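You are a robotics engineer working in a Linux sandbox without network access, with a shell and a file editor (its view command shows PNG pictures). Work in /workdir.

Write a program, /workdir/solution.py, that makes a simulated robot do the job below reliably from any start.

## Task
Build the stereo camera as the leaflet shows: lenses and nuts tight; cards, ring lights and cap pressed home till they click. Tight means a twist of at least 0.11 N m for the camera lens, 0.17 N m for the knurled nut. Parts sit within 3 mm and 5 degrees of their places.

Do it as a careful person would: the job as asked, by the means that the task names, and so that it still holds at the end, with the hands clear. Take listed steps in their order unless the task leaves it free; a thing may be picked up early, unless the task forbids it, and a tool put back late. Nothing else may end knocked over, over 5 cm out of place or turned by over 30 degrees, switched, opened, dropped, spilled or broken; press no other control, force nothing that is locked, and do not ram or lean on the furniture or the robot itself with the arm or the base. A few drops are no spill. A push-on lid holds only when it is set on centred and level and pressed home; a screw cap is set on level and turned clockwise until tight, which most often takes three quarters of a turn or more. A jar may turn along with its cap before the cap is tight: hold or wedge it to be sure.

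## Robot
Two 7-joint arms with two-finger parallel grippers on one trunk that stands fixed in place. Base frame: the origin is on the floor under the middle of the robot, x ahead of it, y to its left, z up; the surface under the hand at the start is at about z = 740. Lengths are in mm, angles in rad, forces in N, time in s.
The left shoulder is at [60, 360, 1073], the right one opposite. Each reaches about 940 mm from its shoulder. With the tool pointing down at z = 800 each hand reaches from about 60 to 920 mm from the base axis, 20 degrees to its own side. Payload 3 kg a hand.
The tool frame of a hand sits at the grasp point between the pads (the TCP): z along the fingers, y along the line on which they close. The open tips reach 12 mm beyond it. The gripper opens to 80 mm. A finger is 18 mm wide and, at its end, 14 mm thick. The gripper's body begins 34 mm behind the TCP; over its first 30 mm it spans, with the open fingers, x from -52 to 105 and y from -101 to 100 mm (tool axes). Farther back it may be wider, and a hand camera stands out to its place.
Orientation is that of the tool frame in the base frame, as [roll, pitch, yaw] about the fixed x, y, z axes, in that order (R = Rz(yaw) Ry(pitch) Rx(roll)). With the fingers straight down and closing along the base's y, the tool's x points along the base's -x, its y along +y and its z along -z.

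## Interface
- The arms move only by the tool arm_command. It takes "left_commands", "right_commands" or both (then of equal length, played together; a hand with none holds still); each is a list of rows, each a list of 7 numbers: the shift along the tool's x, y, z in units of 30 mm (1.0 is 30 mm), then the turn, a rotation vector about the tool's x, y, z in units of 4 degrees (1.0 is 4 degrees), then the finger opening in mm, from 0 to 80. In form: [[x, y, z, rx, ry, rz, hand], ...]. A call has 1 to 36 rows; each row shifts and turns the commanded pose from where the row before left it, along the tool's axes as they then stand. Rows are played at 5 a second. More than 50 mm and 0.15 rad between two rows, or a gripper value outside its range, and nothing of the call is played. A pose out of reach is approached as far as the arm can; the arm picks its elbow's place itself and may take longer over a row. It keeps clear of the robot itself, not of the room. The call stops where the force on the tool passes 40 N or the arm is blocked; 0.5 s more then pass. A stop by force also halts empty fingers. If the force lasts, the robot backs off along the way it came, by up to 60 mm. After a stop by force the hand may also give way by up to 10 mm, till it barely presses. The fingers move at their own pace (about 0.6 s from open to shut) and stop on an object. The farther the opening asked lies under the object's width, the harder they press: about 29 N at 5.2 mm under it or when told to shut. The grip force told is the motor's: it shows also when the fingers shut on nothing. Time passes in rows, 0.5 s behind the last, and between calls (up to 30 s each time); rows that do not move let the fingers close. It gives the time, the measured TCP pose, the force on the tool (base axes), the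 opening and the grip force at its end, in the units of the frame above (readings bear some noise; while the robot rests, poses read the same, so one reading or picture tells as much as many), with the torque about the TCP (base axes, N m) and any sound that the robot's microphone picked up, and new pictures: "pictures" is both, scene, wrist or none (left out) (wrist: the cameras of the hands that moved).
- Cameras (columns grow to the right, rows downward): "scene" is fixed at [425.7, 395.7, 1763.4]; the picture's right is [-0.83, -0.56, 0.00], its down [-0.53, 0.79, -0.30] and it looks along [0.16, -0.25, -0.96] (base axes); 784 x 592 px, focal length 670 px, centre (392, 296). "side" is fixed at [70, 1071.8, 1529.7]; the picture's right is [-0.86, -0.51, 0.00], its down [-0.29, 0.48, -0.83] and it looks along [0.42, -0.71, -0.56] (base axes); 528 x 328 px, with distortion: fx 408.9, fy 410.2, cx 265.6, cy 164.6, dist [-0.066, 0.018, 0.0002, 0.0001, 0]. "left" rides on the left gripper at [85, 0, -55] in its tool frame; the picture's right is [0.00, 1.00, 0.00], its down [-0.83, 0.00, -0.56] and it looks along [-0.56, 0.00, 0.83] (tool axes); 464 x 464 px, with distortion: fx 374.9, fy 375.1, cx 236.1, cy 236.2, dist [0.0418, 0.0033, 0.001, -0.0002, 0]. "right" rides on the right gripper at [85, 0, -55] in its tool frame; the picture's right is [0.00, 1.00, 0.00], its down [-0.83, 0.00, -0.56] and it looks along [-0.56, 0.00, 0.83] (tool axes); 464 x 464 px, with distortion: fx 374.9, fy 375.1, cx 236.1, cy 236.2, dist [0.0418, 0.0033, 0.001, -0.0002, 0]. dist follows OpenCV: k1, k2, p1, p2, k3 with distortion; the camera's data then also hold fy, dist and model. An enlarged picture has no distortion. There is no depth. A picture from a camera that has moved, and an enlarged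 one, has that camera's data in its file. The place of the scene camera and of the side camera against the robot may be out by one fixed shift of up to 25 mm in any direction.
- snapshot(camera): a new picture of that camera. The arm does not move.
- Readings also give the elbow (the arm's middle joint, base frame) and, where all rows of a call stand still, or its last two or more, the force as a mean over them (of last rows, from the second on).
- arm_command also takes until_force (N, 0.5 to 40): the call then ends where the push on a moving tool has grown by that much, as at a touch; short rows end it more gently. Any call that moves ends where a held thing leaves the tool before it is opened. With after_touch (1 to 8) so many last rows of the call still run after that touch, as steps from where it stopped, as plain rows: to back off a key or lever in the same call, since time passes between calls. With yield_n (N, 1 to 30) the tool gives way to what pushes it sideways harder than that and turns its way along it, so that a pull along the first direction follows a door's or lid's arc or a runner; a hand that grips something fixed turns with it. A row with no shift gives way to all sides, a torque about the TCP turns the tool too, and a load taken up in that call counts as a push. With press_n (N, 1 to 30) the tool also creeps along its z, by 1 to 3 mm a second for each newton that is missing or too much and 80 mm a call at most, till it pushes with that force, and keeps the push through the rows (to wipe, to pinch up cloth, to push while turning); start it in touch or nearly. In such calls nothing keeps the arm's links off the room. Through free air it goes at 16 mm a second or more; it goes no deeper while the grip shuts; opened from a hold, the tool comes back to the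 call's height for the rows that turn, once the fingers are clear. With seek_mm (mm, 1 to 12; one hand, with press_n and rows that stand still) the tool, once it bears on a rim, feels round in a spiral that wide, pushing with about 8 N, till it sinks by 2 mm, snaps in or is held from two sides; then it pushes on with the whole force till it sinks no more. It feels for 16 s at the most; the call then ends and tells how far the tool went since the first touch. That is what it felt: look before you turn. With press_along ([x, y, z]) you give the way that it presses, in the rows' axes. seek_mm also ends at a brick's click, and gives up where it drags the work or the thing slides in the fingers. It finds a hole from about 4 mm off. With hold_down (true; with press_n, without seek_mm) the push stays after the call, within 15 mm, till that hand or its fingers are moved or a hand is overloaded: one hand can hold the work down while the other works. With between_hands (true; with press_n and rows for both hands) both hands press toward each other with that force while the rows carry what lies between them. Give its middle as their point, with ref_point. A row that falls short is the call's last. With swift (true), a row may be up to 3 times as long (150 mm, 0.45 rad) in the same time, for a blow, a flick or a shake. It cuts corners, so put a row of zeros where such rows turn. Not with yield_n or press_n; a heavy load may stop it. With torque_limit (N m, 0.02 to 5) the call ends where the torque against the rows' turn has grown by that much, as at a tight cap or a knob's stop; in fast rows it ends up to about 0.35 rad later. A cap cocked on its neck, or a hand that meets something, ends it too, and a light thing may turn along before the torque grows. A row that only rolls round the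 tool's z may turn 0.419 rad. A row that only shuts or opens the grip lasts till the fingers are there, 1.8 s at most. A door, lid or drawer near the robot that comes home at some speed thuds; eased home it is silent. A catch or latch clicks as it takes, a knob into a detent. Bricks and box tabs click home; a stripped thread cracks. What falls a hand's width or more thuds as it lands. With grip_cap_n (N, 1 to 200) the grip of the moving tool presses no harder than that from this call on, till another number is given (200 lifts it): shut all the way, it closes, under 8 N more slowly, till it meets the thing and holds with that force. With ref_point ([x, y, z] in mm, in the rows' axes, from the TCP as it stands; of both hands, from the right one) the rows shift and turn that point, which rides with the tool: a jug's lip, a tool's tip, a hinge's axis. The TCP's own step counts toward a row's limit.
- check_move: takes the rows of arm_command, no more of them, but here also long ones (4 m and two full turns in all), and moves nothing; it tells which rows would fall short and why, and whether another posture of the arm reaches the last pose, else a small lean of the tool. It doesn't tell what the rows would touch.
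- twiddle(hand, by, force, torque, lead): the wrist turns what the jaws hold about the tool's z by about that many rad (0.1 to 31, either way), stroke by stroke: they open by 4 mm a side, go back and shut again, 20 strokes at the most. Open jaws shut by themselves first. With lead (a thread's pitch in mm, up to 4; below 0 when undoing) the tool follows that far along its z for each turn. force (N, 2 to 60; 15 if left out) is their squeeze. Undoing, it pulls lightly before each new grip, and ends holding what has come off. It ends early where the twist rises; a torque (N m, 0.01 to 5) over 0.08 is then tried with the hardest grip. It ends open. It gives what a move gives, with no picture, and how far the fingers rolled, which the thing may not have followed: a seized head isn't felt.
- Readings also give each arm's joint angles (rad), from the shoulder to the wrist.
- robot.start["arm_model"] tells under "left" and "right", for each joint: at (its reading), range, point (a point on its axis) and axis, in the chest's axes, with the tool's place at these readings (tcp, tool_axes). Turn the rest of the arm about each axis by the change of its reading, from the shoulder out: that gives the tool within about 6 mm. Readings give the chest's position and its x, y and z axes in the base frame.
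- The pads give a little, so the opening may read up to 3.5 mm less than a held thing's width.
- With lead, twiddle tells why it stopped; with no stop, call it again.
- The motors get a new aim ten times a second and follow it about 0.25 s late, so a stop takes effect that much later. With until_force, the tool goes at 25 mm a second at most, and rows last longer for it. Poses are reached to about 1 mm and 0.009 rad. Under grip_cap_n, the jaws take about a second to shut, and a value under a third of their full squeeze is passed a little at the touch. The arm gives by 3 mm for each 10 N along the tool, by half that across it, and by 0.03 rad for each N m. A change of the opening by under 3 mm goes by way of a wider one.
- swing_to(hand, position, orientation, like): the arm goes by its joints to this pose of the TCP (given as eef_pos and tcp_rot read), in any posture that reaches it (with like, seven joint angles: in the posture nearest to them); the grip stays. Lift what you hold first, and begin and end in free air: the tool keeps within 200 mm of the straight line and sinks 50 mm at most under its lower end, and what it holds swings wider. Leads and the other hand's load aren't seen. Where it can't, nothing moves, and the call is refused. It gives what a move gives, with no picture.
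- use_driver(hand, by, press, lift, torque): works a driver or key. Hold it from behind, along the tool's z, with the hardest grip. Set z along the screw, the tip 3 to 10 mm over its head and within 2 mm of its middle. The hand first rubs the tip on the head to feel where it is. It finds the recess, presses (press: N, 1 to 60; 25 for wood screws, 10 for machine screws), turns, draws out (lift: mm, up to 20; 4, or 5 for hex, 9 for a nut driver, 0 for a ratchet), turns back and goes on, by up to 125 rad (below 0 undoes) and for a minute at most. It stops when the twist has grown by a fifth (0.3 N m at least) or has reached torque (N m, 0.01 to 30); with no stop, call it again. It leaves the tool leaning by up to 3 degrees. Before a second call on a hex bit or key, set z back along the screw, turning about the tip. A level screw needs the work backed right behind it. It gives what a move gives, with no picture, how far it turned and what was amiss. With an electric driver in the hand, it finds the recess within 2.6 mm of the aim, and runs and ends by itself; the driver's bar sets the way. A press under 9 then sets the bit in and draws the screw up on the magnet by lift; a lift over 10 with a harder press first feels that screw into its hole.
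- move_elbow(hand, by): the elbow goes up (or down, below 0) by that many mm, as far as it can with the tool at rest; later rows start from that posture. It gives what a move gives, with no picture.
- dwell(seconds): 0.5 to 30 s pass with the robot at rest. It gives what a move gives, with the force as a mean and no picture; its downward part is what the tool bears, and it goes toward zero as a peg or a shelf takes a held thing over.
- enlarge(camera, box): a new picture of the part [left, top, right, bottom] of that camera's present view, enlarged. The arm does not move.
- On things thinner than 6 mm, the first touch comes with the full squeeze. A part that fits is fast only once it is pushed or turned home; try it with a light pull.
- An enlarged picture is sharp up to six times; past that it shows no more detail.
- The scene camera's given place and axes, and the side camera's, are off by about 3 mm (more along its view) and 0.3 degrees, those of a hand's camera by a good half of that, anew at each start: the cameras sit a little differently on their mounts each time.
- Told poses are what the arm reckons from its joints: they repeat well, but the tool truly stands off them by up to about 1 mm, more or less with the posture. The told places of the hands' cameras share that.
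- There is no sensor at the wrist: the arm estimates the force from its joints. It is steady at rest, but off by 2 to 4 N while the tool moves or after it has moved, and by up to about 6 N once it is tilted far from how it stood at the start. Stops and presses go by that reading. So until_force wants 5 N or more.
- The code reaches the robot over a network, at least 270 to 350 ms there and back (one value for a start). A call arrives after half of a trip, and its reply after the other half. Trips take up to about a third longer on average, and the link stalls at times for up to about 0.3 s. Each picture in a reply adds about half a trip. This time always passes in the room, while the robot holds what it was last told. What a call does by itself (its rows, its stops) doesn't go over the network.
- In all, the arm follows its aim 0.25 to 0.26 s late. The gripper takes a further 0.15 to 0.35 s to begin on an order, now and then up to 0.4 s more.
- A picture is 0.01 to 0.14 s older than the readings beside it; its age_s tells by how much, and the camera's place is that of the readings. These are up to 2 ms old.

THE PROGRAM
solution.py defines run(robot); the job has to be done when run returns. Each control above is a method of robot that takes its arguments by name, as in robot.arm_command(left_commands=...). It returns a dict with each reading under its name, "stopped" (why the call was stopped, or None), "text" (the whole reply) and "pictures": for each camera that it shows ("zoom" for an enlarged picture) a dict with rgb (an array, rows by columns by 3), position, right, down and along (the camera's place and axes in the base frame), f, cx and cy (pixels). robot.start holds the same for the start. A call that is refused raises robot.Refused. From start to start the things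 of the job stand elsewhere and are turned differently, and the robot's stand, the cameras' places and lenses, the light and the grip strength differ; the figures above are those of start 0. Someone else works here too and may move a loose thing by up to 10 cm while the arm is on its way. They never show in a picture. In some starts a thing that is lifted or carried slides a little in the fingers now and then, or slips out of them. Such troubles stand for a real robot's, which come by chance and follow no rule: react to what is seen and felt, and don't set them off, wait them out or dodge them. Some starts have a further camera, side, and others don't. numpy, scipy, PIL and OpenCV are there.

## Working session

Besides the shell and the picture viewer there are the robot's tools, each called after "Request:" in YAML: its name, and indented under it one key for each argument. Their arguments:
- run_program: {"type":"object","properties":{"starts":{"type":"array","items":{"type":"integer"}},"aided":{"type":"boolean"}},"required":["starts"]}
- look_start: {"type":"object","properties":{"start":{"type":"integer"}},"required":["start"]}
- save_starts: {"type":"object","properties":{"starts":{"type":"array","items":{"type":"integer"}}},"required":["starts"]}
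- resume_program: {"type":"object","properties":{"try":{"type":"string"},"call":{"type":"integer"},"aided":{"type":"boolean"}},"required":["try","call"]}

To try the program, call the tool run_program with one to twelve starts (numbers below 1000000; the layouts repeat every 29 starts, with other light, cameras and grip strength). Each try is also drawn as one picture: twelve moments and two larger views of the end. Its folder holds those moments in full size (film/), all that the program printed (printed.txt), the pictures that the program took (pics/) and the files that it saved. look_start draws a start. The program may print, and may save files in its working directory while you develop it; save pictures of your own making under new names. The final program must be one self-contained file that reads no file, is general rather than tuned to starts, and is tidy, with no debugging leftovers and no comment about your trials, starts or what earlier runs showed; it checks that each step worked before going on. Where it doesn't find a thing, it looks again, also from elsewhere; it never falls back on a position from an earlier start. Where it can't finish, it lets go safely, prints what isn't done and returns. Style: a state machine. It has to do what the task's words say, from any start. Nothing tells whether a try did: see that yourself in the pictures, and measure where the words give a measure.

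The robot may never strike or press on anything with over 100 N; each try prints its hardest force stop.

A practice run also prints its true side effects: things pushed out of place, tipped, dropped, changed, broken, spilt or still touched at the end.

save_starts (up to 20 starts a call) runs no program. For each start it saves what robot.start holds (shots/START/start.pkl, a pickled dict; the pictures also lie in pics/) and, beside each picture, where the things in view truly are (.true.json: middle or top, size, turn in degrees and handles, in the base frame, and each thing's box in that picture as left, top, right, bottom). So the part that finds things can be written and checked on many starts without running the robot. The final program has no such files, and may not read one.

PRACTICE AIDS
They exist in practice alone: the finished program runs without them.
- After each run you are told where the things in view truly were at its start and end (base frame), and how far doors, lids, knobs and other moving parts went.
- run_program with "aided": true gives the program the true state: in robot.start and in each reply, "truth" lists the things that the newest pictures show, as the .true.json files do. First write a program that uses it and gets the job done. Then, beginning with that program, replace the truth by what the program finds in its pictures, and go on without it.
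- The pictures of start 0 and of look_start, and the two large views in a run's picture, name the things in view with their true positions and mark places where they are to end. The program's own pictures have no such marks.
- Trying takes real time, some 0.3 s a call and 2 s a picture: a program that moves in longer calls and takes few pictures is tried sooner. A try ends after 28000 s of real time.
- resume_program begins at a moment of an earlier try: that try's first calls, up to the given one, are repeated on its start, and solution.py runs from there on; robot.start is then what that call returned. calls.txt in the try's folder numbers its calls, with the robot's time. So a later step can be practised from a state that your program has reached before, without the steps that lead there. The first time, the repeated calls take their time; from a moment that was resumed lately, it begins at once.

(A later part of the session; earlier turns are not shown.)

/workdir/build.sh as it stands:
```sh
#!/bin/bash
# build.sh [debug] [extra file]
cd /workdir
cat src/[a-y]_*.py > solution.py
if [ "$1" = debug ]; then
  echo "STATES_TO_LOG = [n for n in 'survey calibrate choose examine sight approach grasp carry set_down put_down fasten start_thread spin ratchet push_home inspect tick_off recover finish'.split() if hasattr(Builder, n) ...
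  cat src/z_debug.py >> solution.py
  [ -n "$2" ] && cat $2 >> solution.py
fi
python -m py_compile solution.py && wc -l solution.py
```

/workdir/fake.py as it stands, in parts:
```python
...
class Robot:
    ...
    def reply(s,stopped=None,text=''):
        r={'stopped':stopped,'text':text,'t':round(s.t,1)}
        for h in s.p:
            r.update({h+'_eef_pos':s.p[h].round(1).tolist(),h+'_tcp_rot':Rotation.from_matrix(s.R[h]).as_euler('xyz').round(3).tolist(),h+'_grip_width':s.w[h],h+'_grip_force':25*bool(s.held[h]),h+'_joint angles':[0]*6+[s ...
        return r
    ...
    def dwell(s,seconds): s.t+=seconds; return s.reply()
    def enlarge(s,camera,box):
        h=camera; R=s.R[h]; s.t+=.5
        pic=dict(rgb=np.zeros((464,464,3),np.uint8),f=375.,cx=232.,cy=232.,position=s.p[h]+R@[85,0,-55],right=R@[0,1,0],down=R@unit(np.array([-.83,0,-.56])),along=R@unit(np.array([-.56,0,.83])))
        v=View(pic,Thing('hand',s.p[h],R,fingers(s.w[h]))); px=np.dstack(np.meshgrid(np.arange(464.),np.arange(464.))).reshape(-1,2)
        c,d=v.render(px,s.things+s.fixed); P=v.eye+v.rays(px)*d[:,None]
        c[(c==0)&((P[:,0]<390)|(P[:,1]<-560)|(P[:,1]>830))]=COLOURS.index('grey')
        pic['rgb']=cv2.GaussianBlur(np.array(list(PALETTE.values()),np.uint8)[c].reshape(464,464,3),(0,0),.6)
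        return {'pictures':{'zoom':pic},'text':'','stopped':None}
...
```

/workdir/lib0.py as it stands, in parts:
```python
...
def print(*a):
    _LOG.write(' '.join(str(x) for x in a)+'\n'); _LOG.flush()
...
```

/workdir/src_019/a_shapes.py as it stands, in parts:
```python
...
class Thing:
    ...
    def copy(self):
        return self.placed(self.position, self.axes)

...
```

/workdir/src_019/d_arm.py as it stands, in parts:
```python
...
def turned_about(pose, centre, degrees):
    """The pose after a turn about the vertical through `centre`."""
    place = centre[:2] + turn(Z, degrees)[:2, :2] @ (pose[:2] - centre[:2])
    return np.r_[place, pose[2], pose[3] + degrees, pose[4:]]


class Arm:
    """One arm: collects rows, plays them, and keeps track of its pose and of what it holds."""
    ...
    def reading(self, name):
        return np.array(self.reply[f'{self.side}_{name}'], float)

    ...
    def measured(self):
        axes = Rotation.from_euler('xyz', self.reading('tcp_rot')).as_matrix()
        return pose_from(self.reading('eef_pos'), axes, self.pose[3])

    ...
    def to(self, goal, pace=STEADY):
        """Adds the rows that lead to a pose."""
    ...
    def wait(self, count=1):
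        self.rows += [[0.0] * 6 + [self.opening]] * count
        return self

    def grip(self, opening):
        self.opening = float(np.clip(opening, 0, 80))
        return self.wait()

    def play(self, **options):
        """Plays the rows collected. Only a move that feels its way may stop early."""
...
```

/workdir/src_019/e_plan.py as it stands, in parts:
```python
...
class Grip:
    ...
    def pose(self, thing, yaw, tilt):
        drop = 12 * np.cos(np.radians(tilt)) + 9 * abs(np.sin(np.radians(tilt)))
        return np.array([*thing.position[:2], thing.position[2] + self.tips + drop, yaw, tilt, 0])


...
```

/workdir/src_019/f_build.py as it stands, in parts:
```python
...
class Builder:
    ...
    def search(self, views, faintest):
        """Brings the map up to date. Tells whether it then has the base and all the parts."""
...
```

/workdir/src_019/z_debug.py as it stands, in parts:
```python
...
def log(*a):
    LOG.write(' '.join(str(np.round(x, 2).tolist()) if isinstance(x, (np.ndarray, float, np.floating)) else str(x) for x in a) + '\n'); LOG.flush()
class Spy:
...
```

```bash
cd /workdir; cat why.sh; cat runs/019_start0/log.txt | awk '/^== approach/{buf=""} {buf=buf"\n"$0} /^!! ratchet/{print buf; exit}' | cut -c1-250 | sed 's/ q \[[^]]*\]//' | head -90
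```

```text
#!/bin/bash
# why.sh run [before] [n]: context before the first n setbacks
grep -m${3:-1} -B${2:-8} "^!!" runs/$1/log.txt | cut -c1-${4:-230}

== approach 523.4 8
   . 191 527.1 l 13  [422.9, 570.9, 1041.1] F [0.7, -0.3, 0.1] Tz 0.03 w 31.7 0.0 
   . 192 529.8 r 9  [628.9, -80.0, 848.8] F [-2.2, -2.1, 1.2] Tz -0.15 w 37.3 0.2 
   look 51 [628.9, -80.0, 848.8, 50.03, -26.13, 0.18]
      fit approach nut 1 score 0.89 n 74 moved [-0.76, 2.13, 0.0] [0.0, 0.0, 0.0] at [627.24, -78.35, 740.0] -49.8 truth [628.0, -79.0, 748.0] yaw 87.0 tilt 0 foot 740.0
== grasp 529.8 8
   . 195 532.4 r 4  [628.4, -77.6, 776.9] F [-0.1, 1.8, 2.4] Tz 0.09 w 37.3 0.1 
   . 196 534.2 r 4 {'until': 10} [627.6, -77.6, 758.3] F [-2.1, -0.7, 2.0] Tz -0.12 w 37.3 0.1 
   . 197 535.9 r 2 {'grip_': 200} [627.5, -77.6, 758.2] F [-2.6, -0.4, 1.5] Tz -0.15 w 23.9 28.9 
== carry 535.9 8
   . 198 540.2 r 17  [556.1, 39.8, 854.9] F [-2.2, -1.1, -0.7] Tz -0.21 w 23.9 28.9 
   look 52 [556.1, 39.8, 854.9, 126.58, -26.47, 0.08]
      fit measure_load nut 1 score 0.58 n 54 moved [-0.14, -0.22, -0.2] [0.0, 0.0, 0.0] at [555.86, 39.68, 837.47] 26.6 truth [557.0, 39.0, 845.0] yaw 164.0 tilt 0 foot 837.0
      fit measure_load nut 1 score 0.62 n 52 moved [-1.06, 0.93, -0.67] [0.96, 0.72, -0.0] at [554.94, 40.83, 837.0] 26.6 truth [557.0, 39.0, 845.0] yaw 164.0 tilt 0 foot 837.0
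      fit locate_assembly base 9 score 0.71 n 422 moved [-0.19, 1.86, 0.0] [0.0, 0.0, -0.19] at [558.0, 181.94, 740.03] 88.6 truth [558.0, 180.0, 752.0] yaw 89.0 tilt 0 foot 740.0
      fit locate_assembly base 9 score 0.71 n 422 moved [-0.02, 0.08, -0.14] [0.0, 0.0, -0.02] at [557.99, 182.02, 739.89] 88.6 truth [558.0, 180.0, 752.0] yaw 89.0 tilt 0 foot 740.0
== set_down 540.2 8
   . 200 543.2 r 4  [555.9, 41.9, 800.9] F [-1.9, 0.0, -1.3] Tz -0.05 w 23.9 29.0 
   . 201 544.7 r 3 {'until': 9} [554.3, 42.2, 789.2] F [-0.2, -0.9, 3.1] Tz -0.06 w 23.9 28.5 
   . 202 547.0 r 8 {'until': 6} [555.3, 40.9, 781.0] F [-2.4, 0.8, 1.0] Tz -0.03 w 23.7 29.3 ["stopped in row 7 (right hand): force; the commanded pose now lies on the row's line, as far along as t"]
== fasten 547.0 8
== start_thread 547.0 8
   . 203 550.2 r 12 {'press': 4} [556.1, 40.8, 780.8] F [0.2, 4.1, 3.3] Tz -0.2 w 23.7 29.0 
== ratchet 550.2 8
   . 204 552.1 r 2  [556.0, 40.4, 779.0] F [-1.1, 1.1, 1.4] Tz -0.12 w 32.7 0.1 
   . 205 561.9 r 33  [555.7, 41.2, 779.3] F [-0.4, -0.8, 2.0] Tz -0.08 w 32.4 0.0 
   . 206 572.0 r 33  [555.3, 41.1, 780.2] F [-2.3, -0.4, 0.0] Tz -0.24 w 32.0 0.0 
   . 207 582.6 r 33  [555.2, 41.9, 780.5] F [-1.4, -0.2, 1.6] Tz -0.26 w 32.2 0.0 
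   . 208 592.2 r 33  [555.1, 40.9, 780.1] F [0.0, -0.2, 1.0] Tz -0.17 w 32.0 0.1 
   . 209 602.1 r 33  [554.6, 41.6, 780.6] F [-2.5, 0.3, 2.6] Tz -0.22 w 32.2 0.0 
   . 210 611.5 r 33  [555.0, 41.3, 780.4] F [-0.9, -0.1, 0.7] Tz -0.21 w 31.7 0.1 
   . 211 621.4 r 33  [554.7, 41.5, 780.2] F [-0.4, -0.7, 2.3] Tz -0.2 w 32.4 0.1 
   . 212 630.5 r 33  [554.0, 41.5, 780.9] F [-1.9, -0.2, -0.1] Tz -0.15 w 32.2 0.1 
   . 213 639.8 r 33  [554.9, 41.6, 779.9] F [-0.6, -1.1, 0.9] Tz -0.13 w 31.7 0.0 
   . 214 641.7 r 5  [555.1, 41.4, 780.5] F [-2.6, -0.1, 0.2] Tz -0.23 w 31.7 0.2 
   . 215 643.3 r 2 {'grip_': 31} [554.9, 41.5, 780.4] F [-1.4, -0.6, 0.9] Tz -0.19 w 23.9 28.8 
   . 216 648.2 r 20 {'torqu': 0.19} [555.6, 41.2, 780.1] F [-3.5, 0.1, 2.0] Tz -0.19 w 23.9 29.3 
   . 217 649.6 r 1  [555.7, 41.0, 779.1] F [-1.6, 0.6, 0.9] Tz -0.23 w 32.0 0.1 
   . 218 651.7 r 5  [556.0, 41.4, 780.0] F [-0.6, -0.7, 2.6] Tz -0.23 w 32.0 0.0 
   . 219 653.1 r 2 {'grip_': 31} [556.0, 41.4, 780.0] F [-2.0, -1.6, 2.4] Tz -0.26 w 23.7 28.9 
   . 220 658.0 r 20 {'torqu': 0.19} [556.0, 40.9, 780.3] F [-0.3, -0.1, 2.1] Tz -0.13 w 23.9 29.3 
   . 221 659.6 r 1  [556.3, 40.9, 778.9] F [-1.8, -0.7, 0.9] Tz -0.34 w 32.0 0.1 
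   . 222 661.5 r 5  [557.0, 40.2, 779.5] F [-2.0, 0.2, 2.1] Tz -0.15 w 32.0 0.0 
   . 223 663.2 r 2 {'grip_': 31} [557.2, 40.4, 779.6] F [-1.0, 0.4, 0.2] Tz -0.24 w 23.5 28.9 
   . 224 668.5 r 20 {'torqu': 0.19} [556.0, 40.4, 780.0] F [0.6, -0.3, 2.9] Tz 0.0 w 23.9 28.7 
   . 225 670.3 r 1  [557.0, 40.7, 779.5] F [-0.2, 0.8, -0.2] Tz -0.16 w 32.0 0.0 
   . 226 672.2 r 5  [556.5, 40.2, 780.0] F [-1.6, 0.8, 0.0] Tz -0.12 w 32.0 0.0 
   . 227 673.9 r 2 {'grip_': 31} [556.6, 40.5, 779.8] F [0.7, 0.7, 1.1] Tz -0.12 w 23.7 28.9 
   . 228 678.8 r 20 {'torqu': 0.19} [556.0, 40.5, 780.2] F [-4.1, -0.9, 3.0] Tz 0.01 w 23.9 28.9 
   . 229 680.6 r 1  [556.1, 40.4, 780.2] F [-1.2, 0.3, 0.2] Tz -0.15 w 32.0 0.1 
   . 230 682.5 r 5  [557.3, 40.3, 778.9] F [-2.1, -0.3, 0.0] Tz -0.24 w 32.0 0.0 
   . 231 684.1 r 2 {'grip_': 31} [557.3, 40.4, 778.9] F [-1.1, -1.1, -1.3] Tz -0.26 w 23.7 28.9 
   . 232 689.0 r 20 {'torqu': 0.19} [556.3, 40.4, 779.4] F [-5.3, -1.9, 4.5] Tz 0.03 w 23.9 29.1 
   . 233 691.3 r 1  [556.4, 40.4, 779.4] F [-1.3, 0.3, -0.7] Tz -0.2 w 32.0 0.0 
   . 234 693.2 r 5  [557.4, 40.3, 779.1] F [-1.0, -2.0, 0.0] Tz -0.18 w 32.0 0.1 
   . 235 694.9 r 2 {'grip_': 31} [557.5, 40.1, 779.2] F [-1.6, -3.4, -0.1] Tz -0.38 w 23.7 29.3 
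   . 236 699.7 r 20 {'torqu': 0.19} [556.2, 40.5, 779.4] F [-3.0, -0.9, 4.3] Tz 0.05 w 23.9 29.1 
   . 237 701.6 r 1  [556.2, 40.4, 779.3] F [-0.7, -1.4, -1.1] Tz -0.14 w 32.0 0.1 
   . 238 703.6 r 5  [557.5, 40.0, 779.3] F [-0.3, -0.6, -0.6] Tz -0.14 w 32.0 0.0 
   . 239 705.3 r 2 {'grip_': 31} [557.4, 40.2, 779.3] F [-0.9, 0.7, -0.1] Tz -0.14 w 23.7 29.0 
   . 240 706.8 r 20 {'torqu': 0.19} [557.2, 40.4, 779.3] F [-3.0, -2.1, 2.6] Tz -0.12 w 23.7 28.7 ['stopped in row 4 (right hand): the torque grew by the amount asked; the commanded pose is now the measured on
   . 241 708.7 r 1  [557.2, 40.4, 779.3] F [-0.7, -0.9, 1.0] Tz -0.15 w 32.7 0.0 
   . 242 710.6 r 5  [555.9, 40.8, 779.5] F [-0.5, -0.6, -1.1] Tz -0.15 w 32.7 0.0 
   . 243 712.2 r 2 {'grip_': 31} [556.0, 40.8, 779.5] F [-0.5, -0.1, -1.4] Tz -0.32 w 23.7 29.1 
   . 244 717.5 r 20 {'torqu': 0.19} [555.5, 40.3, 779.8] F [-0.6, -0.7, 0.3] Tz -0.16 w 23.7 29.0 
   . 245 718.9 r 1  [556.0, 40.5, 778.9] F [-1.9, -0.2, -0.4] Tz -0.19 w 31.7 0.0 
   . 246 720.8 r 5  [556.4, 40.3, 779.2] F [-2.5, -0.6, 0.2] Tz -0.2 w 31.7 0.1 
   . 247 722.5 r 2 {'grip_': 31} [556.8, 40.1, 778.9] F [-0.3, 1.1, 0.6] Tz -0.23 w 23.7 29.2 
   . 248 728.0 r 20 {'torqu': 0.19} [555.9, 40.5, 779.6] F [-4.4, -4.2, 2.5] Tz 0.04 w 23.7 29.0 
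   . 249 729.8 r 1  [556.0, 40.5, 779.6] F [-2.2, -1.1, 1.0] Tz -0.25 w 31.7 0.1 
   . 250 731.8 r 5  [557.2, 39.9, 779.7] F [-0.5, 1.2, 0.6] Tz -0.24 w 31.7 0.1 
   . 251 733.5 r 2 {'grip_': 31} [557.1, 40.2, 779.5] F [-1.5, -0.4, 1.2] Tz -0.35 w 23.7 28.6 
   . 252 738.8 r 20 {'torqu': 0.19} [556.1, 40.3, 780.0] F [-6.4, -1.4, 0.6] Tz -0.05 w 23.7 29.2 
   . 253 740.2 r 1  [557.4, 40.1, 778.9] F [-1.1, -0.6, 0.9] Tz -0.15 w 32.7 0.1 
   . 254 742.2 r 5  [556.1, 40.3, 779.2] F [-2.3, 0.3, 1.2] Tz -0.16 w 32.7 0.0 
   . 255 743.9 r 2 {'grip_': 31} [556.3, 40.6, 779.5] F [0.7, 0.7, 1.2] Tz -0.21 w 23.7 29.0 
   . 256 748.8 r 20 {'torqu': 0.19} [555.6, 40.3, 779.9] F [-3.6, -1.6, 2.5] Tz -0.01 w 23.7 29.1 
   . 257 750.6 r 1  [555.6, 40.3, 779.9] F [-1.4, -0.1, -0.1] Tz -0.21 w 32.7 0.0 
   . 258 752.7 r 5  [556.9, 39.5, 779.2] F [-1.5, -1.8, 0.5] Tz -0.22 w 32.7 0.0 
   . 259 754.4 r 2 {'grip_': 31} [556.8, 39.4, 779.3] F [-1.5, 0.0, -0.5] Tz -0.08 w 23.7 29.0 
   . 260 759.2 r 20 {'torqu': 0.19} [555.9, 40.1, 780.1] F [-4.7, -2.6, 1.1] Tz -0.05 w 23.7 29.0 
   . 261 760.7 r 1  [557.6, 39.8, 779.1] F [-2.2, -2.2, -1.2] Tz -0.05 w 32.7 0.1 
   . 262 762.9 r 5  [556.1, 39.8, 779.6] F [-1.6, -1.9, 0.7] Tz -0.19 w 32.7 0.0 
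   . 263 764.4 r 2 {'grip_': 31} [556.3, 40.2, 779.7] F [-1.1, 0.0, -0.7] Tz -0.28 w 23.7 28.4 
   . 264 769.6 r 20 {'torqu': 0.19} [555.5, 40.0, 780.1] F [-3.7, -1.7, 4.1] Tz 0.07 w 23.7 29.5 
   . 265 771.1 r 1  [556.4, 40.4, 779.1] F [-0.4, 0.0, 0.2] Tz -0.15 w 32.7 0.0 
   . 266 773.2 r 5  [556.9, 39.1, 779.5] F [0.1, 0.0, 0.9] Tz -0.2 w 32.7 0.0 
   . 267 774.9 r 2 {'grip_': 31} [556.8, 39.5, 779.5] F [0.6, 0.6, 0.9] Tz -0.18 w 23.9 29.2 
   . 268 779.7 r 20 {'torqu': 0.19} [556.0, 40.2, 780.2] F [-4.8, -3.7, 4.4] Tz 0.14 w 23.7 29.0 
```

```bash
cd /workdir && cat > rat.py <<'E'
import re,sys,glob
for f in sorted(glob.glob('runs/%s_start*/log.txt'%sys.argv[1])):
    out=None; prev=None
    for l in open(f):
        if l.startswith('== ratchet'): out=[]; zs=[]
        elif out is not None:
            if l.startswith(('==','!!')):
                print(f.split('/')[1][4:],h,'g%.0f z%.1f'%(g,sum(zs)/max(len(zs),1)),' '.join(out),'FAIL' if l[0]=='!' else ''); out=None; continue
            m=re.match(r'   \. \d+ \S+ (\w) \d+ (\{.*?\})? ?\[(.*?)\] F \[(.*?)\] Tz (\S+) w (\S+) (\S+)',l)
            if not m: continue
            h=m[1]; tz=float(m[5])
            if m[2] and 'torqu' in m[2]:
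                g=float(m[7]); zs.append(float(m[3].split(',')[2])); s=re.search(r'stopped in row (\d+)',l)
                out.append('S%s'%s[1] if s else '%d'%round(100*(tz-prev)))
            prev=tz
E
python rat.py 019
```

```text
start0 r g29 z779.9 0 13 24 13 29 43 S4 16 27 30 20 3 35 32 FAIL
start0 r g29 z778.9 3 S7 10 11 S2 
start0 l g29 z778.6 -12 S7 S2 
start1 l g29 z779.3 S18 S13 S4 
start1 r g29 z778.7 S17 S4 S3 
start11 l g30 z779.4 S12 S4 
start11 r g30 z778.1 S8 S11 
start12 l g31 z780.3 -7 24 2 6 9 13 0 0 8 2 30 S2 -8 4 FAIL
start12 l g31 z780.0 33 25 14 18 23 37 S19 10 36 17 28 30 38 20 FAIL
start12 l g31 z780.5 12 53 6 7 33 24 39 28 S20 13 12 32 24 25 FAIL
start12 l g31 z779.9 25 18 14 -2 2 34 1 30 24 23 16 19 -4 31 FAIL
start12 l g31 z780.6 19 3 22 51 16 31 -3 30 14 7 -9 9 15 25 FAIL
start12 l g32 z780.6 S20 S20 S20 S20 S20 S20 S20 S20 S20 S20 S20 S20 S20 S20 FAIL
start12 l g22 z779.1 33 3 S14 FAIL
start15 r g30 z779.7 S20 S8 S2 
start15 l g30 z0.0  FAIL
start15 l g30 z778.2 S2 S2 
start15 l g30 z777.8 S3 S3 
start15 l g30 z777.0 S4 S4 
start2 l g29 z779.8 -2 S8 -27 -7 S17 S2 
start2 r g28 z779.9 7 S12 S20 S4 
start3 l g34 z778.6 12 S2 S2 
start3 r g33 z778.0 -11 S10 S3 
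start4 l g32 z779.0 -6 S4 S6 
start4 r g32 z778.5 S12 S4 
start6 r g28 z779.5 -23 S3 -34 S2 
start6 l g28 z0.0  FAIL
start6 l g28 z777.7 S15 S9 
start8 l g27 z780.8 -9 S11 9 S20 27 S5 
start8 r g26 z778.9 S16 S4 S4 
start9 l g34 z779.7 S19 S6 S2 
start9 r g34 z778.6 S18 S5 S5 
```

```bash
cd /workdir && cat > brief.sh <<'E'
#!/bin/bash
# brief.sh run from_time to_time [width]
awk -v a=$2 -v b=$3 '/^== /{t=$3} t>=a && t<=b' runs/$1/log.txt | sed -E 's/ q \[[^]]*\]//; s/; the commanded pose.*//; s/ \((left|right) hand\)//; s/, /,/g; s/^ +/ /' | cut -c1-${4:-200}
E
chmod +x brief.sh; grep -E "^(!!|   (plan|identify|likeliest|STALE))" runs/019_start12/log.txt | sed 's/, /,/g' | cut -c1-180; grep -E "^== (ratchet|recover)" runs/019_start12/log.txt | head -30 | tr '\n' ' '
```

```text
   plan left green card step 9.7 [723.98,412.02,784.0,2.78,0.0,0.0] -> [594.54,181.62,791.0,11.93,0.0,0.0] cost 0.4 cpu 0.16
   plan left blue card step 9.7 [723.57,471.52,784.0,0.89,0.0,0.0] -> [610.32,108.01,790.82,11.96,0.0,0.0] cost 0.39 cpu 0.04
   plan left projector step 33.8 [788.03,509.1,777.0,53.63,0.0,0.0] -> [602.85,144.78,788.99,-77.85,0.0,0.0] cost 2.33 cpu 0.04
   plan left cube step 29.7 [617.73,531.42,765.0,-35.92,0.0,0.0] -> [586.88,218.46,777.56,-77.9,0.0,0.0] cost 0.09 cpu 0.06
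   plan left hood relocate 53.8 [736.61,96.25,805.0,-97.98,0.0,0.0] -> [820.0,328.0,805.0,-127.98,0.0,0.0] cost 8.4 cpu 1.1
   plan left cube step 29.7 [728.53,559.2,765.0,-50.14,0.0,0.0] -> [618.26,71.37,777.45,-77.88,0.0,0.0] cost 0.09 cpu 0.04
   plan right lens step 29.2 [700.89,-149.89,772.5,60.0,0.0,0.0] -> [586.66,217.69,818.0,127.13,0.0,0.0] cost 1.18 cpu 0.1
!! approach Setback the lens is not where it was thought to be 
   identify lens sure 0.90 [747.86,-66.18,755.65] lean 0 guess [749.16,-66.62,755.65] truth [748.0,-67.0,755.0] yaw -76.0 tilt 0 foot 740.0
   plan right lens step 29.2 [749.75,-235.13,772.5,60.0,0.0,0.0] -> [586.39,217.86,818.0,127.19,0.0,0.0] cost 1.18 cpu 0.1
   plan right lens step 29.2 [747.86,-66.18,772.5,61.95,0.0,0.0] -> [618.34,71.36,817.32,126.8,0.0,0.0] cost 0.17 cpu 0.07
   plan left hood step 53.8 [820.75,328.76,805.0,-128.02,0.0,0.0] -> [603.55,144.51,816.97,-77.96,0.0,0.0] cost 0.37 cpu 0.04
   plan left nut step 24.2 [690.73,353.1,757.23,-50.0,-26.0,0.0] -> [573.33,282.71,774.65,-39.94,-26.0,0.0] cost 8.55 cpu 0.15
!! ratchet Setback the nut does not get tight 
   identify nut sure 0.53 [572.94,282.8,765.08] lean 0 guess [573.36,281.16,765.32] truth [574.0,282.0,765.0] yaw 156.0 tilt 0 foot 757.0
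   plan left nut resume 24.2 [572.94,282.8,774.31,-40.16,-26.0,0.0] -> [573.05,283.18,774.48,-40.16,-26.0,0.0] cost 6.34 cpu 0.04
!! ratchet Setback the nut does not get tight 
   identify nut sure 0.51 [573.93,282.26,765.26] lean 0 guess [573.28,282.41,765.25] truth [575.0,282.0,765.0] yaw 144.0 tilt 0 foot 757.0
   plan left nut resume 24.2 [573.93,282.26,774.49,-43.42,-26.0,0.0] -> [574.11,283.19,774.47,-43.42,-26.0,0.0] cost 6.34 cpu 0.04
!! ratchet Setback the nut does not get tight 
   identify nut sure 0.61 [572.83,282.53,765.02] lean 0 guess [574.36,283.06,765.24] truth [573.0,282.0,765.0] yaw 136.0 tilt 0 foot 757.0
   plan left nut resume 24.2 [572.83,282.53,774.25,-46.05,-26.0,0.0] -> [573.16,283.19,774.16,-46.05,-26.0,0.0] cost 6.35 cpu 0.04
!! ratchet Setback the nut does not get tight 
   identify nut sure 0.54 [572.17,283.67,764.98] lean 0 guess [572.91,284.09,764.93] truth [573.0,283.0,765.0] yaw 131.0 tilt 0 foot 757.0
   plan left nut resume 24.2 [572.17,283.67,774.21,-47.8,-26.0,0.0] -> [572.47,284.38,774.08,-47.8,-26.0,0.0] cost 6.35 cpu 0.05
!! ratchet Setback the nut does not get tight 
   identify nut sure 0.50 [570.52,282.21,765.26] lean 0 guess [571.11,283.63,764.85] truth [571.0,282.0,765.0] yaw 126.0 tilt 0 foot 757.0
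!! examine Setback the nut is not where it was thought to be 
   identify nut sure 0.37 [1090.52,247.61,752.16] lean 90 guess [1089.6,247.33,748.0] truth [571.0,282.0,765.0] yaw 126.0 tilt 0 foot 757.0
!! examine Setback the nut is not where it was thought to be 
   identify nut sure 0.38 [973.82,-158.13,762.39] lean 90 guess [927.18,-151.86,748.0] truth [474.0,140.0,748.0] yaw 129.0 tilt 0 foot 740.0
!! examine Setback the nut is not where it was thought to be 
   likeliest nut 6 merit 0.40 [1024.0,-164.0,748.0] truth [474.0,140.0,748.0] yaw 129.0 tilt 0 foot 740.0
   identify nut sure 0.24 [1012.26,-161.16,770.06] lean 90 guess [1024.0,-164.0,748.0] truth [474.0,140.0,748.0] yaw 129.0 tilt 0 foot 740.0
!! examine Setback the nut is not where it was thought to be 
   likeliest nut 6 merit 0.36 [980.0,-160.0,748.0] truth [474.0,140.0,748.0] yaw 129.0 tilt 0 foot 740.0
   identify nut sure 0.31 [992.81,-160.65,773.7] lean 90 guess [980.0,-160.0,748.0] truth [474.0,140.0,748.0] yaw 129.0 tilt 0 foot 740.0
!! examine Setback the nut is not where it was thought to be 
   likeliest nut 6 merit 0.39 [536.0,256.0,759.93] truth [571.0,282.0,765.0] yaw 126.0 tilt 0 foot 757.0
   identify nut sure 0.65 [570.31,282.59,765.11] lean 5 guess [536.0,256.0,759.93] truth [571.0,282.0,765.0] yaw 126.0 tilt 0 foot 757.0
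   plan left nut resume 24.2 [570.66,283.18,774.37,-51.03,-26.0,0.0] -> [572.35,283.55,774.16,-51.03,-26.0,0.0] cost 6.36 cpu 0.05
!! ratchet Setback the nut does not get tight 
   identify nut sure 0.54 [570.8,281.37,765.44] lean 0 guess [571.67,283.44,764.93] truth [572.0,281.0,765.0] yaw 147.0 tilt 0 foot 757.0
   plan left nut resume 24.2 [570.8,281.37,774.67,-32.79,-26.0,0.0] -> [570.99,282.02,774.13,-32.79,-26.0,0.0] cost 6.34 cpu 0.03
!! ratchet Setback the left arm was stopped in row 14 (left hand): the held thing left the tool 
   identify nut sure 0.54 [566.91,299.11,765.24] lean 6 guess [572.0,282.26,764.9] truth [568.0,298.0,765.0] yaw 143.0 tilt 0 foot 757.0
   plan left nut tumble 24.2 [567.43,298.42,773.48,127.18,24.0,0.0] -> [564.0,408.0,756.39,127.18,29.98,0.0] cost 12.55 cpu 0.22
!! set_down Setback the nut does not go in 
== recover 224.4 5 == ratchet 544.1 8 == recover 781.5 8 == ratchet 835.1 8 == recover 1075.5 8 == ratchet 1128.4 8 == recover 1371.2 8 == ratchet 1427.5 8 == recover 1671.4 8 == ratchet 1725.5 8 == recover 1966.5 8 == recover 2003.5 8 == recover 2042.8 8 == recover 2077.1 8 == recover 2115.4 8 == recover 2153.8 8 == ratchet 2211.9 8 == recover 2447.4 8 == ratchet 2502.2 8 == recover 2621.3 8 == recover 2683.5 8 
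```

```bash
cd /workdir && for s in 6 15; do t=$(grep -B400 -m1 "^!! ratchet" runs/019_start$s/log.txt | grep "^== carry" | tail -1 | cut -d' ' -f3); ./brief.sh 019_start$s $t $(python -c "print($t+15)") | head -40; done
```

```text
== carry 687.5 9
 . 233 692.8 l 22  [550.0,326.8,852.1] F [2.4,-0.5,0.2] Tz 0.05 w 24.4 27.8 
 look 51 [550.0,326.8,852.1,-49.01,-25.78,0.03]
 fit measure_load nut 1 score 0.65 n 54 moved [0.2,-0.41,0.56] [-0.01,-0.0,-0.0] at [550.16,326.45,835.43] 101.0 truth [549.0,327.0,843.0] yaw 102.0 tilt 1 foot 835.0
 fit measure_load nut 1 score 0.75 n 55 moved [0.37,-0.71,0.78] [-0.1,-0.09,0.0] at [550.34,326.14,835.65] 101.0 truth [549.0,327.0,843.0] yaw 102.0 tilt 1 foot 835.0
 fit locate_assembly base 10 score 0.73 n 383 moved [1.12,-2.17,0.0] [0.0,0.0,0.09] at [557.65,183.76,739.42] 92.7 truth [555.0,185.0,752.0] yaw 93.0 tilt 0 foot 740.0
 fit locate_assembly base 10 score 0.82 n 363 moved [0.34,-0.43,-1.0] [0.0,0.0,-0.04] at [557.99,183.33,738.42] 92.6 truth [555.0,185.0,752.0] yaw 93.0 tilt 0 foot 740.0
== set_down 692.8 9
 . 235 695.7 l 4  [551.7,324.7,798.7] F [4.0,0.3,0.1] Tz -0.27 w 24.4 27.5 
 . 236 697.1 l 3 {'until': 9} [551.0,324.5,786.6] F [3.1,0.7,0.1] Tz -0.02 w 24.4 28.1 
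 . 237 699.0 l 8 {'until': 6} [552.0,325.0,782.0] F [3.5,-0.1,1.0] Tz -0.18 w 24.4 27.8 ["stopped in row 5: force
 . 238 700.7 l 6 {'until': 12} [552.2,324.9,781.9] F [2.2,0.6,0.0] Tz -0.02 w 24.4 28.3 ["stopped in row 4: force
 . 239 718.2 l 3 {'press': 9,'seek_': 3} [548.1,323.2,779.3] F [3.7,-8.6,11.4] Tz -0.09 w 23.8 28.8 ['the left tool went since the first touch: [-4.2,-1.8,-2.3]']
== carry 826.8 9
 . 310 830.3 l 13  [683.7,220.4,854.6] F [-0.5,1.7,-0.1] Tz 0.01 w 23.5 29.9 
 look 76 [683.7,220.4,854.6,-52.42,-26.59,0.18]
 fit measure_load nut 1 score 0.49 n 53 moved [-0.44,0.01,-0.32] [-0.0,-0.0,0.0] at [683.41,220.3,837.05] -42.4 truth [683.0,221.0,844.0] yaw 83.0 tilt 2 foot 835.0
 fit measure_load nut 1 score 0.53 n 32 moved [-0.49,0.12,-0.74] [0.86,0.67,-0.0] at [683.36,220.42,836.63] -42.4 truth [683.0,221.0,844.0] yaw 83.0 tilt 2 foot 835.0
 fit locate_assembly base 10 score 0.78 n 393 moved [2.57,-4.4,0.0] [0.0,0.0,0.45] at [687.73,75.9,739.91] 90.5 truth [686.0,78.0,752.0] yaw 90.0 tilt 0 foot 740.0
 fit locate_assembly base 10 score 0.77 n 394 moved [0.1,-0.12,-0.18] [0.0,0.0,0.0] at [687.82,75.78,739.72] 90.5 truth [686.0,78.0,752.0] yaw 90.0 tilt 0 foot 740.0
== set_down 830.3 9
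 . 312 833.3 l 4  [686.6,216.5,801.4] F [-1.3,1.1,-0.4] Tz 0.04 w 23.5 29.9 
 . 313 834.7 l 3 {'until': 9} [686.7,216.4,788.8] F [-0.3,1.3,0.4] Tz 0.09 w 23.5 30.5 
 . 314 836.9 l 8 {'until': 6} [686.7,217.1,781.5] F [-0.3,1.4,0.8] Tz 0.19 w 23.5 30.0 ["stopped in row 7: force
 . 315 838.6 l 4 {'until': 12} [686.7,217.1,781.5] F [-0.2,1.5,0.9] Tz 0.23 w 23.5 29.8 ["stopped in row 4: force
 . 316 855.9 l 3 {'press': 9,'seek_': 3} [683.0,214.4,781.2] F [3.9,-5.9,6.4] Tz -0.03 w 23.8 30.8 ['the left tool went since the first touch: [-3.7,-2.8,-0.3]']
```

```bash
cd /workdir && ./brief.sh 019_start12 534 665 190 | head -40;  grep -B3 -m1 "^!! ratchet" runs/019_start12/log.txt | cut -c1-200; grep -n -B3 -m1 "^== inspect.* 8$" runs/019_start8/log.txt | cut -c1-200;  grep -B3 -m1 "^!! ratchet" runs/019_start0/log.txt | cut -c1-200; ls runs/019_start12; sed -n 1,5p runs/019_start12/calls.txt | cut -c1-200
```

```text
== fasten 540.8 8
== start_thread 540.8 8
 . 197 544.1 l 12 {'press': 4} [573.5,281.4,779.6] F [-0.1,-1.1,5.7] Tz -0.18 w 24.0 30.8 
== ratchet 544.1 8
 . 198 545.8 l 2  [573.5,281.3,779.6] F [0.8,0.2,0.5] Tz -0.19 w 32.0 0.0 
 . 199 555.7 l 33  [572.9,281.5,780.3] F [0.7,1.0,1.5] Tz -0.01 w 32.5 0.1 
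 . 200 565.5 l 33  [572.8,281.7,780.3] F [1.4,1.2,1.5] Tz -0.33 w 32.0 0.0 
 . 201 575.2 l 33  [572.4,281.8,779.8] F [1.7,0.3,1.8] Tz -0.19 w 32.5 0.0 
 . 202 584.7 l 33  [572.4,281.5,780.4] F [0.7,1.2,1.4] Tz -0.28 w 32.0 0.0 
 . 203 594.1 l 33  [572.3,282.3,779.9] F [0.5,0.9,2.0] Tz -0.13 w 32.3 0.2 
 . 204 603.4 l 33  [572.1,281.6,779.5] F [0.8,0.4,1.9] Tz -0.12 w 32.0 0.1 
 . 205 612.7 l 33  [572.5,282.0,779.3] F [1.2,1.0,1.3] Tz -0.19 w 32.3 0.1 
 . 206 622.6 l 33  [572.1,281.5,780.0] F [0.3,0.9,0.5] Tz -0.17 w 32.0 0.0 
 . 207 632.0 l 33  [572.4,281.4,779.3] F [1.6,2.1,0.3] Tz -0.11 w 32.0 0.0 
 . 208 633.9 l 5  [572.9,282.7,778.9] F [-1.0,-0.2,2.1] Tz -0.05 w 32.0 0.1 
 . 209 635.6 l 2 {'grip_': 31} [572.9,281.5,779.3] F [0.6,-2.6,3.3] Tz -0.11 w 24.0 31.4 
 . 210 641.2 l 20 {'torqu': 0.19} [573.1,281.7,779.2] F [0.4,1.4,0.8] Tz -0.18 w 24.1 31.2 
 . 211 643.7 l 1  [572.9,281.6,780.0] F [1.2,1.8,1.6] Tz -0.24 w 32.1 0.0 
 . 212 645.6 l 5  [572.5,283.4,779.7] F [-0.7,0.4,3.6] Tz -0.04 w 32.1 0.0 
 . 213 647.3 l 2 {'grip_': 31} [572.1,282.4,779.5] F [-4.7,1.4,4.5] Tz -0.16 w 23.5 30.8 
 . 214 652.6 l 20 {'torqu': 0.19} [573.2,282.1,780.1] F [3.2,1.5,4.5] Tz 0.08 w 23.5 31.2 
 . 215 654.4 l 1  [572.4,281.5,779.5] F [1.2,-0.2,0.2] Tz -0.11 w 32.5 0.0 
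 . 216 656.5 l 5  [572.7,282.1,779.8] F [-1.0,-0.4,2.5] Tz -0.23 w 32.5 0.0 
 . 217 658.4 l 2 {'grip_': 31} [572.7,282.0,779.7] F [-1.3,-2.4,1.8] Tz -0.04 w 24.0 31.3 
 . 218 663.3 l 20 {'torqu': 0.19} [573.3,282.3,780.6] F [0.8,3.4,4.8] Tz -0.02 w 23.5 30.9 
 . 219 664.8 l 1  [572.5,282.0,779.7] F [-0.4,1.9,1.8] Tz -0.04 w 32.5 0.1 
 . 220 666.8 l 5  [573.3,282.6,780.3] F [0.1,-0.2,1.9] Tz -0.29 w 32.5 0.1 
 . 221 668.3 l 2 {'grip_': 31} [573.2,281.7,780.2] F [-0.8,-0.3,2.0] Tz -0.28 w 23.8 30.9 
 . 222 673.6 l 20 {'torqu': 0.19} [573.2,282.7,780.5] F [2.1,2.3,4.7] Tz -0.22 w 23.5 30.9 
 . 223 675.1 l 1  [573.2,282.8,779.5] F [1.4,1.0,1.2] Tz -0.22 w 32.5 0.0 
 . 224 677.4 l 5  [572.6,282.2,780.3] F [-1.0,-0.3,3.7] Tz -0.24 w 32.5 0.0 
 . 225 679.0 l 2 {'grip_': 31} [572.4,282.0,780.2] F [0.3,-0.1,4.4] Tz -0.17 w 23.6 30.9 
 . 226 685.5 l 20 {'torqu': 0.19} [573.3,282.3,780.7] F [0.1,0.5,3.5] Tz -0.08 w 23.6 30.7 
 . 227 687.0 l 1  [572.9,282.1,780.4] F [0.6,0.6,0.1] Tz -0.19 w 32.6 0.1 
 . 228 689.5 l 5  [572.7,282.1,780.8] F [-0.8,0.2,1.9] Tz -0.26 w 32.6 0.2 
 . 229 691.3 l 2 {'grip_': 31} [572.7,282.2,780.6] F [0.3,-0.1,2.3] Tz -0.15 w 23.6 30.9 
 . 230 696.2 l 20 {'torqu': 0.19} [572.8,282.9,780.4] F [2.7,0.5,4.9] Tz -0.02 w 23.6 30.8 
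 . 231 698.1 l 1  [572.7,282.9,780.3] F [1.8,0.6,0.9] Tz -0.11 w 32.6 0.0 
 . 232 700.1 l 5  [571.8,282.1,779.7] F [-0.2,-0.7,2.3] Tz -0.15 w 32.6 0.0 
 . 233 701.8 l 2 {'grip_': 31} [572.6,281.6,780.2] F [-1.6,0.6,2.8] Tz -0.02 w 23.6 31.0 
   . 261 773.9 l 2 {'grip_': 31} [573.3, 281.8, 779.9] F [-0.1, 1.0, 1.9] Tz -0.24 w 23.5 31.4 q [-0.6, 0.7, 0.9, 2.3, 1.4, -0.3, -2.1] 
   . 262 779.2 l 20 {'torqu': 0.19} [573.7, 282.1, 780.4] F [4.6, 1.5, 4.6] Tz -0.2 w 24.0 31.0 q [-0.3, 0.6, 0.3, 2.2, 0.4, 0.7, -2.3] 
   . 263 781.5 l 1  [573.5, 282.1, 780.3] F [-0.3, 1.5, 2.2] Tz -0.21 w 32.0 0.0 q [-0.3, 0.6, 0.3, 2.2, 0.4, 0.7, -2.3] 
!! ratchet Setback the nut does not get tight 
398-   . 225 670.9 l 2 {'grip_': 31} [625.6, -2.2, 779.9] F [-1.8, 0.3, 2.8] Tz 0.03 w 23.9 27.2 q [0.0, 0.9, 0.5, 1.9, -0.7, 0.1, -0.1] 
399-   . 226 672.6 l 20 {'torqu': 0.19} [624.7, -1.4, 780.1] F [-0.4, -0.9, 1.1] Tz 0.07 w 23.6 27.3 q [-0.1, 0.9, 0.6, 1.9, -0.7, 0.2, -0.3] ['stopped in row 5 (left hand): the torque grew by the amo
400-   . 227 674.1 l 1  [625.8, -1.5, 780.0] F [0.1, 1.4, 1.0] Tz -0.18 w 32.5 0.1 q [-0.1, 0.9, 0.6, 1.9, -0.7, 0.2, -0.3] 
401:== inspect 674.1 8
   . 267 774.9 r 2 {'grip_': 31} [556.8, 39.5, 779.5] F [0.6, 0.6, 0.9] Tz -0.18 w 23.9 29.2 q [-0.4, 1.3, 1.1, 1.8, -0.9, 0.8, -1.2] 
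   . 268 779.7 r 20 {'torqu': 0.19} [556.0, 40.2, 780.2] F [-4.8, -3.7, 4.4] Tz 0.14 w 23.7 29.0 q [0.2, 0.8, 0.4, 2.0, -1.3, 0.0, 0.8] 
   . 269 781.2 r 1  [557.2, 40.7, 779.0] F [-1.8, -0.8, 1.4] Tz -0.15 w 32.7 0.0 q [0.2, 0.8, 0.4, 2.0, -1.3, 0.0, 0.8] 
!! ratchet Setback the nut does not get tight 
calls.txt
film
film.png
log.txt
pics
printed.txt
solution.py
views.pkl
1 2.9 s arm_command
2 5.0 s arm_command
3 5.3 s enlarge
4 8.2 s arm_command
5 8.6 s enlarge
```

```bash
cd /workdir && cat > exp_nut.py <<'E'

def run(robot):
    """development only: what torque do strokes on a seated nut reach?"""
    r = Spy(robot); st = dict(robot.start); st.setdefault('chest position', [0.2, 0, 1072.7]); r.start = st
    side = 'left' if st['left_eef_pos'][2] < 800 else 'right'
    arm = Arm(r, side); arm.opening = 32.2; end = arm.pose.copy(); log('start', end); end[4:] = -26, 0
    def truth():
        T = r.enlarge(camera=side, box=[0, 0, 464, 464]).get('truth') or []
        log('T', [(t['name'][-4:], t['centre'], t['yaw']) for t in T if t['name'] in ('camera base', 'knurled nut') and np.linalg.norm(np.array(t['centre']) - end[:3]) < 160])
    def swing(angles):
        for a in angles: arm.to(turned_about(end, end, a), (30, 21))
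    truth(); at = 0
    for z, span, step in ((780.3, 76, 4), (778, 76, 4), (775.5, 76, 4), (775.5, 76, 8), (778, 76, 8)):
        end[2] = z; res = []
        for limit in (.08, .12, .16, .20, .24, .28):
            swing(np.linspace(at, span, 5)[1:]); arm.wait().play(swift=True)
            arm.grip(0).wait().play(grip_cap_n=31); t0 = arm.reading('wrist_torque')[2]
            swing(np.linspace(span, 0, int(span / step) + 2)[1:])
            stopped = arm.wait().play(torque_limit=limit); at = arm.pose[3] - end[3]
            res.append('%.2f:%s(%.2f,z%.1f)' % (limit, 'S%d' % (span - at) if stopped else '--', arm.reading('wrist_torque')[2] - t0, arm.measured[2]))
            arm.grip(32.2).play()
        log('R', z, step, *res); truth()
E
./build.sh debug exp_nut.py
```

```text
2301 solution.py
```

Request:
resume_program:
  try: "019_start12"
  call: 263
  aided: true

```text
start 12: the program ran to its end; ended at 1070 s after 126 calls; force stops 0; side effects: none; picture: runs/020_start12/film.png
truly, at the start (base frame, mm): camera base middle [603.0, 144.0, 752.0], turned -78.0 degrees; camera cube middle [730.0, 557.0, 759.0], turned -139.0 degrees; camera cube middle [619.0, 529.0, 759.0], turned 55.0 degrees; pattern projector middle [790.0, 507.0, 771.0], turned -126.0 degrees; camera hood middle [737.0, 93.0, 782.0], turned -98.0 degrees; lens filter middle [601.0, -304.0, 747.0], turned 175.0 degrees; lens filter middle [837.0, 59.0, 747.0], turned -157.0 degrees; image card middle [725.0, 410.0, 769.0], turned -90.0 degrees; power card middle [725.0, 470.0, 769.0], turned -90.0 degrees; camera lens middle [699.0, -150.0, 755.0], turned -83.0 degrees; camera lens middle [748.0, -235.0, 755.0], turned -31.0 degrees; knurled nut middle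 [474.0, 140.0, 748.0], turned 129.0 degrees; ring light middle [792.0, -130.0, 749.0], turned -115.0 degrees; knurled nut middle [691.0, 351.0, 748.0], turned -178.0 degrees; ring light middle [511.0, -119.0, 749.0], turned 92.0 degrees; projector cap middle [484.0, 52.0, 747.0], turned 50.0 degrees
truly, at the end (base frame, mm): camera base middle [600.0, 144.0, 752.0], turned -79.0 degrees; camera cube middle [615.0, 71.0, 771.0], turned -169.0 degrees; camera cube middle [586.0, 218.0, 771.0], turned 11.0 degrees; pattern projector middle [600.0, 145.0, 783.0], turned 101.0 degrees; camera hood middle [601.0, 145.0, 794.0], turned -79.0 degrees; lens filter middle [601.0, -304.0, 747.0], turned 175.0 degrees; lens filter middle [837.0, 59.0, 747.0], turned -157.0 degrees; image card middle [593.0, 182.0, 776.0], turned -79.0 degrees; power card middle [607.0, 107.0, 776.0], turned -79.0 degrees; camera lens middle [615.0, 71.0, 801.0], turned -10.0 degrees; camera lens middle [586.0, 218.0, 801.0], turned 42.0 degrees; knurled nut middle [474.0, 140.0, 748.0], turned 129.0 degrees; ring light middle [792.0, -130.0, 749.0], turned -115.0 degrees; knurled nut middle [573.0, 282.0, 765.0], turned 145.0 degrees; ring light middle [511.0, -119.0, 749.0], turned 92.0 degrees; projector cap middle [484.0, 52.0, 747.0], turned 50.0 degrees
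```

```bash
cd /workdir; grep -E "^(R|T|start)" runs/020_start12/log.txt; grep -m3 "stopped in" runs/020_start12/log.txt | cut -c 100-400
```

```text
start [573.3, 282.1, 780.5, -115.85, -26.18, 0.08]
T [('base', [601.0, 145.0, 752.0], -79.0), (' nut', [574.0, 282.0, 765.0], 156.0)]
R 780.3 4 0.08:S38(-0.04,z779.8) 0.12:S62(-0.06,z780.9) 0.16:--(0.32,z780.8) 0.20:--(-0.03,z781.0) 0.24:--(0.48,z781.1) 0.28:--(0.16,z780.7)
T [('base', [601.0, 145.0, 752.0], -79.0), (' nut', [574.0, 282.0, 765.0], 153.0)]
R 778 4 0.08:S4(-0.01,z777.9) 0.12:--(0.15,z777.4) 0.16:--(0.09,z777.7) 0.20:S67(0.21,z777.5) 0.24:--(0.18,z777.9) 0.28:--(0.58,z777.8)
T [('base', [601.0, 145.0, 752.0], -79.0), (' nut', [573.0, 282.0, 765.0], 150.0)]
R 775.5 4 0.08:S37(-0.07,z775.0) 0.12:S7(0.16,z775.3) 0.16:S7(0.26,z774.9) 0.20:S68(0.09,z774.9) 0.24:--(0.04,z775.2) 0.28:--(0.40,z775.3)
T [('base', [601.0, 145.0, 752.0], -79.0), (' nut', [573.0, 282.0, 765.0], 148.0)]
R 775.5 8 0.08:--(0.11,z774.6) 0.12:--(0.20,z775.1) 0.16:--(0.16,z775.0) 0.20:--(0.26,z774.9) 0.24:--(0.32,z774.8) 0.28:--(0.12,z775.0)
T [('base', [600.0, 145.0, 752.0], -79.0), (' nut', [573.0, 282.0, 765.0], 147.0)]
R 778 8 0.08:S75(0.21,z777.4) 0.12:S75(0.16,z777.6) 0.16:--(0.42,z779.3) 0.20:--(0.46,z777.9) 0.24:--(0.41,z778.1) 0.28:--(0.27,z778.1)
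T [('base', [600.0, 144.0, 752.0], -79.0), (' nut', [573.0, 282.0, 765.0], 145.0)]
0.3, 0.5, 0.4, 2.3, 0.8, 0.3, -2.1] ['stopped in row 11 (left hand): the torque grew by the amount asked; the commanded pose is now the measured one']
-0.3, 0.5, 0.3, 2.2, 0.5, 0.6, -2.2] ['stopped in row 18 (left hand): the torque grew by the amount asked; the commanded pose is now the measured one']
 [-0.4, 0.6, 0.7, 2.3, 1.3, -0.1, -2.0] ['stopped in row 3 (left hand): the torque grew by the amount asked; the commanded pose is now the measured one']
```

```bash
cd /workdir && python - <<'E'
s=open('exp_nut.py').read()
i=s.index("    truth(); at = 0")
s=s[:i]+'''    at = 0; end[2] = 778.5
    def tz(n):
        out = []
        for _ in range(n):
            arm.reply = r.dwell(seconds=0.5); out.append(float(arm.reading('wrist_torque')[2]))
        return out
    def ready(span):
        swing(np.linspace(at, span, 5)[1:]); arm.wait().play(swift=True)
        arm.grip(0).wait().play(grip_cap_n=31)
    for k in range(2):
        ready(40); a = tz(5); swing(np.linspace(40, 0, 11)[1:]); arm.play(); b = [float(arm.reading('wrist_torque')[2])] + tz(6); at = 0
        if not k: log('R', arm.reply['text'])
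        arm.grip(32.2).play(); c = tz(5); log('R closed', a, 'turned', b, 'open', c)
    for name, steps in (('slow1', [1] * 30), ('slow2', [2] * 20), ('ramp', [.3, .3, .5, .5, 1, 1, 2, 2] + [4] * 8), ('wait', [0, 0, 0, 0] + [4] * 10), ('back', [-2, -2, -2] + [4] * 10)):
        res = []
        for limit in (.10, .14, .18, .14, .18):
            span = 45; ready(span); swing(span - np.cumsum(steps))
            stopped = arm.wait().play(torque_limit=limit); at = arm.pose[3] - end[3]
            res.append('%.2f:%s' % (limit, 'S%d' % (span - at) if stopped else '--'))
            arm.grip(32.2).play()
        log('R', name, *res)
    truth()
'''
open('exp_nut.py','w').write(s)
E
./build.sh debug exp_nut.py
```

```text
2312 solution.py
```

Request:
resume_program:
  try: "019_start12"
  call: 263
  aided: true

```text
start 12: the program ran to its end; ended at 1047 s after 141 calls; force stops 0; side effects: none; picture: runs/021_start12/film.png
truly, at the start (base frame, mm): camera base middle [603.0, 144.0, 752.0], turned -78.0 degrees; camera cube middle [730.0, 557.0, 759.0], turned -139.0 degrees; camera cube middle [619.0, 529.0, 759.0], turned 55.0 degrees; pattern projector middle [790.0, 507.0, 771.0], turned -126.0 degrees; camera hood middle [737.0, 93.0, 782.0], turned -98.0 degrees; lens filter middle [601.0, -304.0, 747.0], turned 175.0 degrees; lens filter middle [837.0, 59.0, 747.0], turned -157.0 degrees; image card middle [725.0, 410.0, 769.0], turned -90.0 degrees; power card middle [725.0, 470.0, 769.0], turned -90.0 degrees; camera lens middle [699.0, -150.0, 755.0], turned -83.0 degrees; camera lens middle [748.0, -235.0, 755.0], turned -31.0 degrees; knurled nut middle [474.0, 140.0, 748.0], turned 129.0 degrees; ring light middle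 [792.0, -130.0, 749.0], turned -115.0 degrees; knurled nut middle [691.0, 351.0, 748.0], turned -178.0 degrees; ring light middle [511.0, -119.0, 749.0], turned 92.0 degrees; projector cap middle [484.0, 52.0, 747.0], turned 50.0 degrees
truly, at the end (base frame, mm): camera base middle [601.0, 144.0, 752.0], turned -79.0 degrees; pattern projector middle [601.0, 144.0, 783.0], turned 101.0 degrees; camera hood middle [602.0, 145.0, 794.0], turned -79.0 degrees; lens filter middle [601.0, -304.0, 747.0], turned 175.0 degrees; lens filter middle [837.0, 59.0, 747.0], turned -157.0 degrees; camera lens middle [616.0, 71.0, 801.0], turned -10.0 degrees; camera lens middle [586.0, 218.0, 801.0], turned 42.0 degrees; knurled nut middle [474.0, 140.0, 748.0], turned 129.0 degrees; ring light middle [792.0, -130.0, 749.0], turned -115.0 degrees; knurled nut middle [574.0, 281.0, 765.0], turned 149.0 degrees; ring light middle [511.0, -119.0, 749.0], turned 92.0 degrees; projector cap middle [484.0, 52.0, 747.0], turned 50.0 degrees
```

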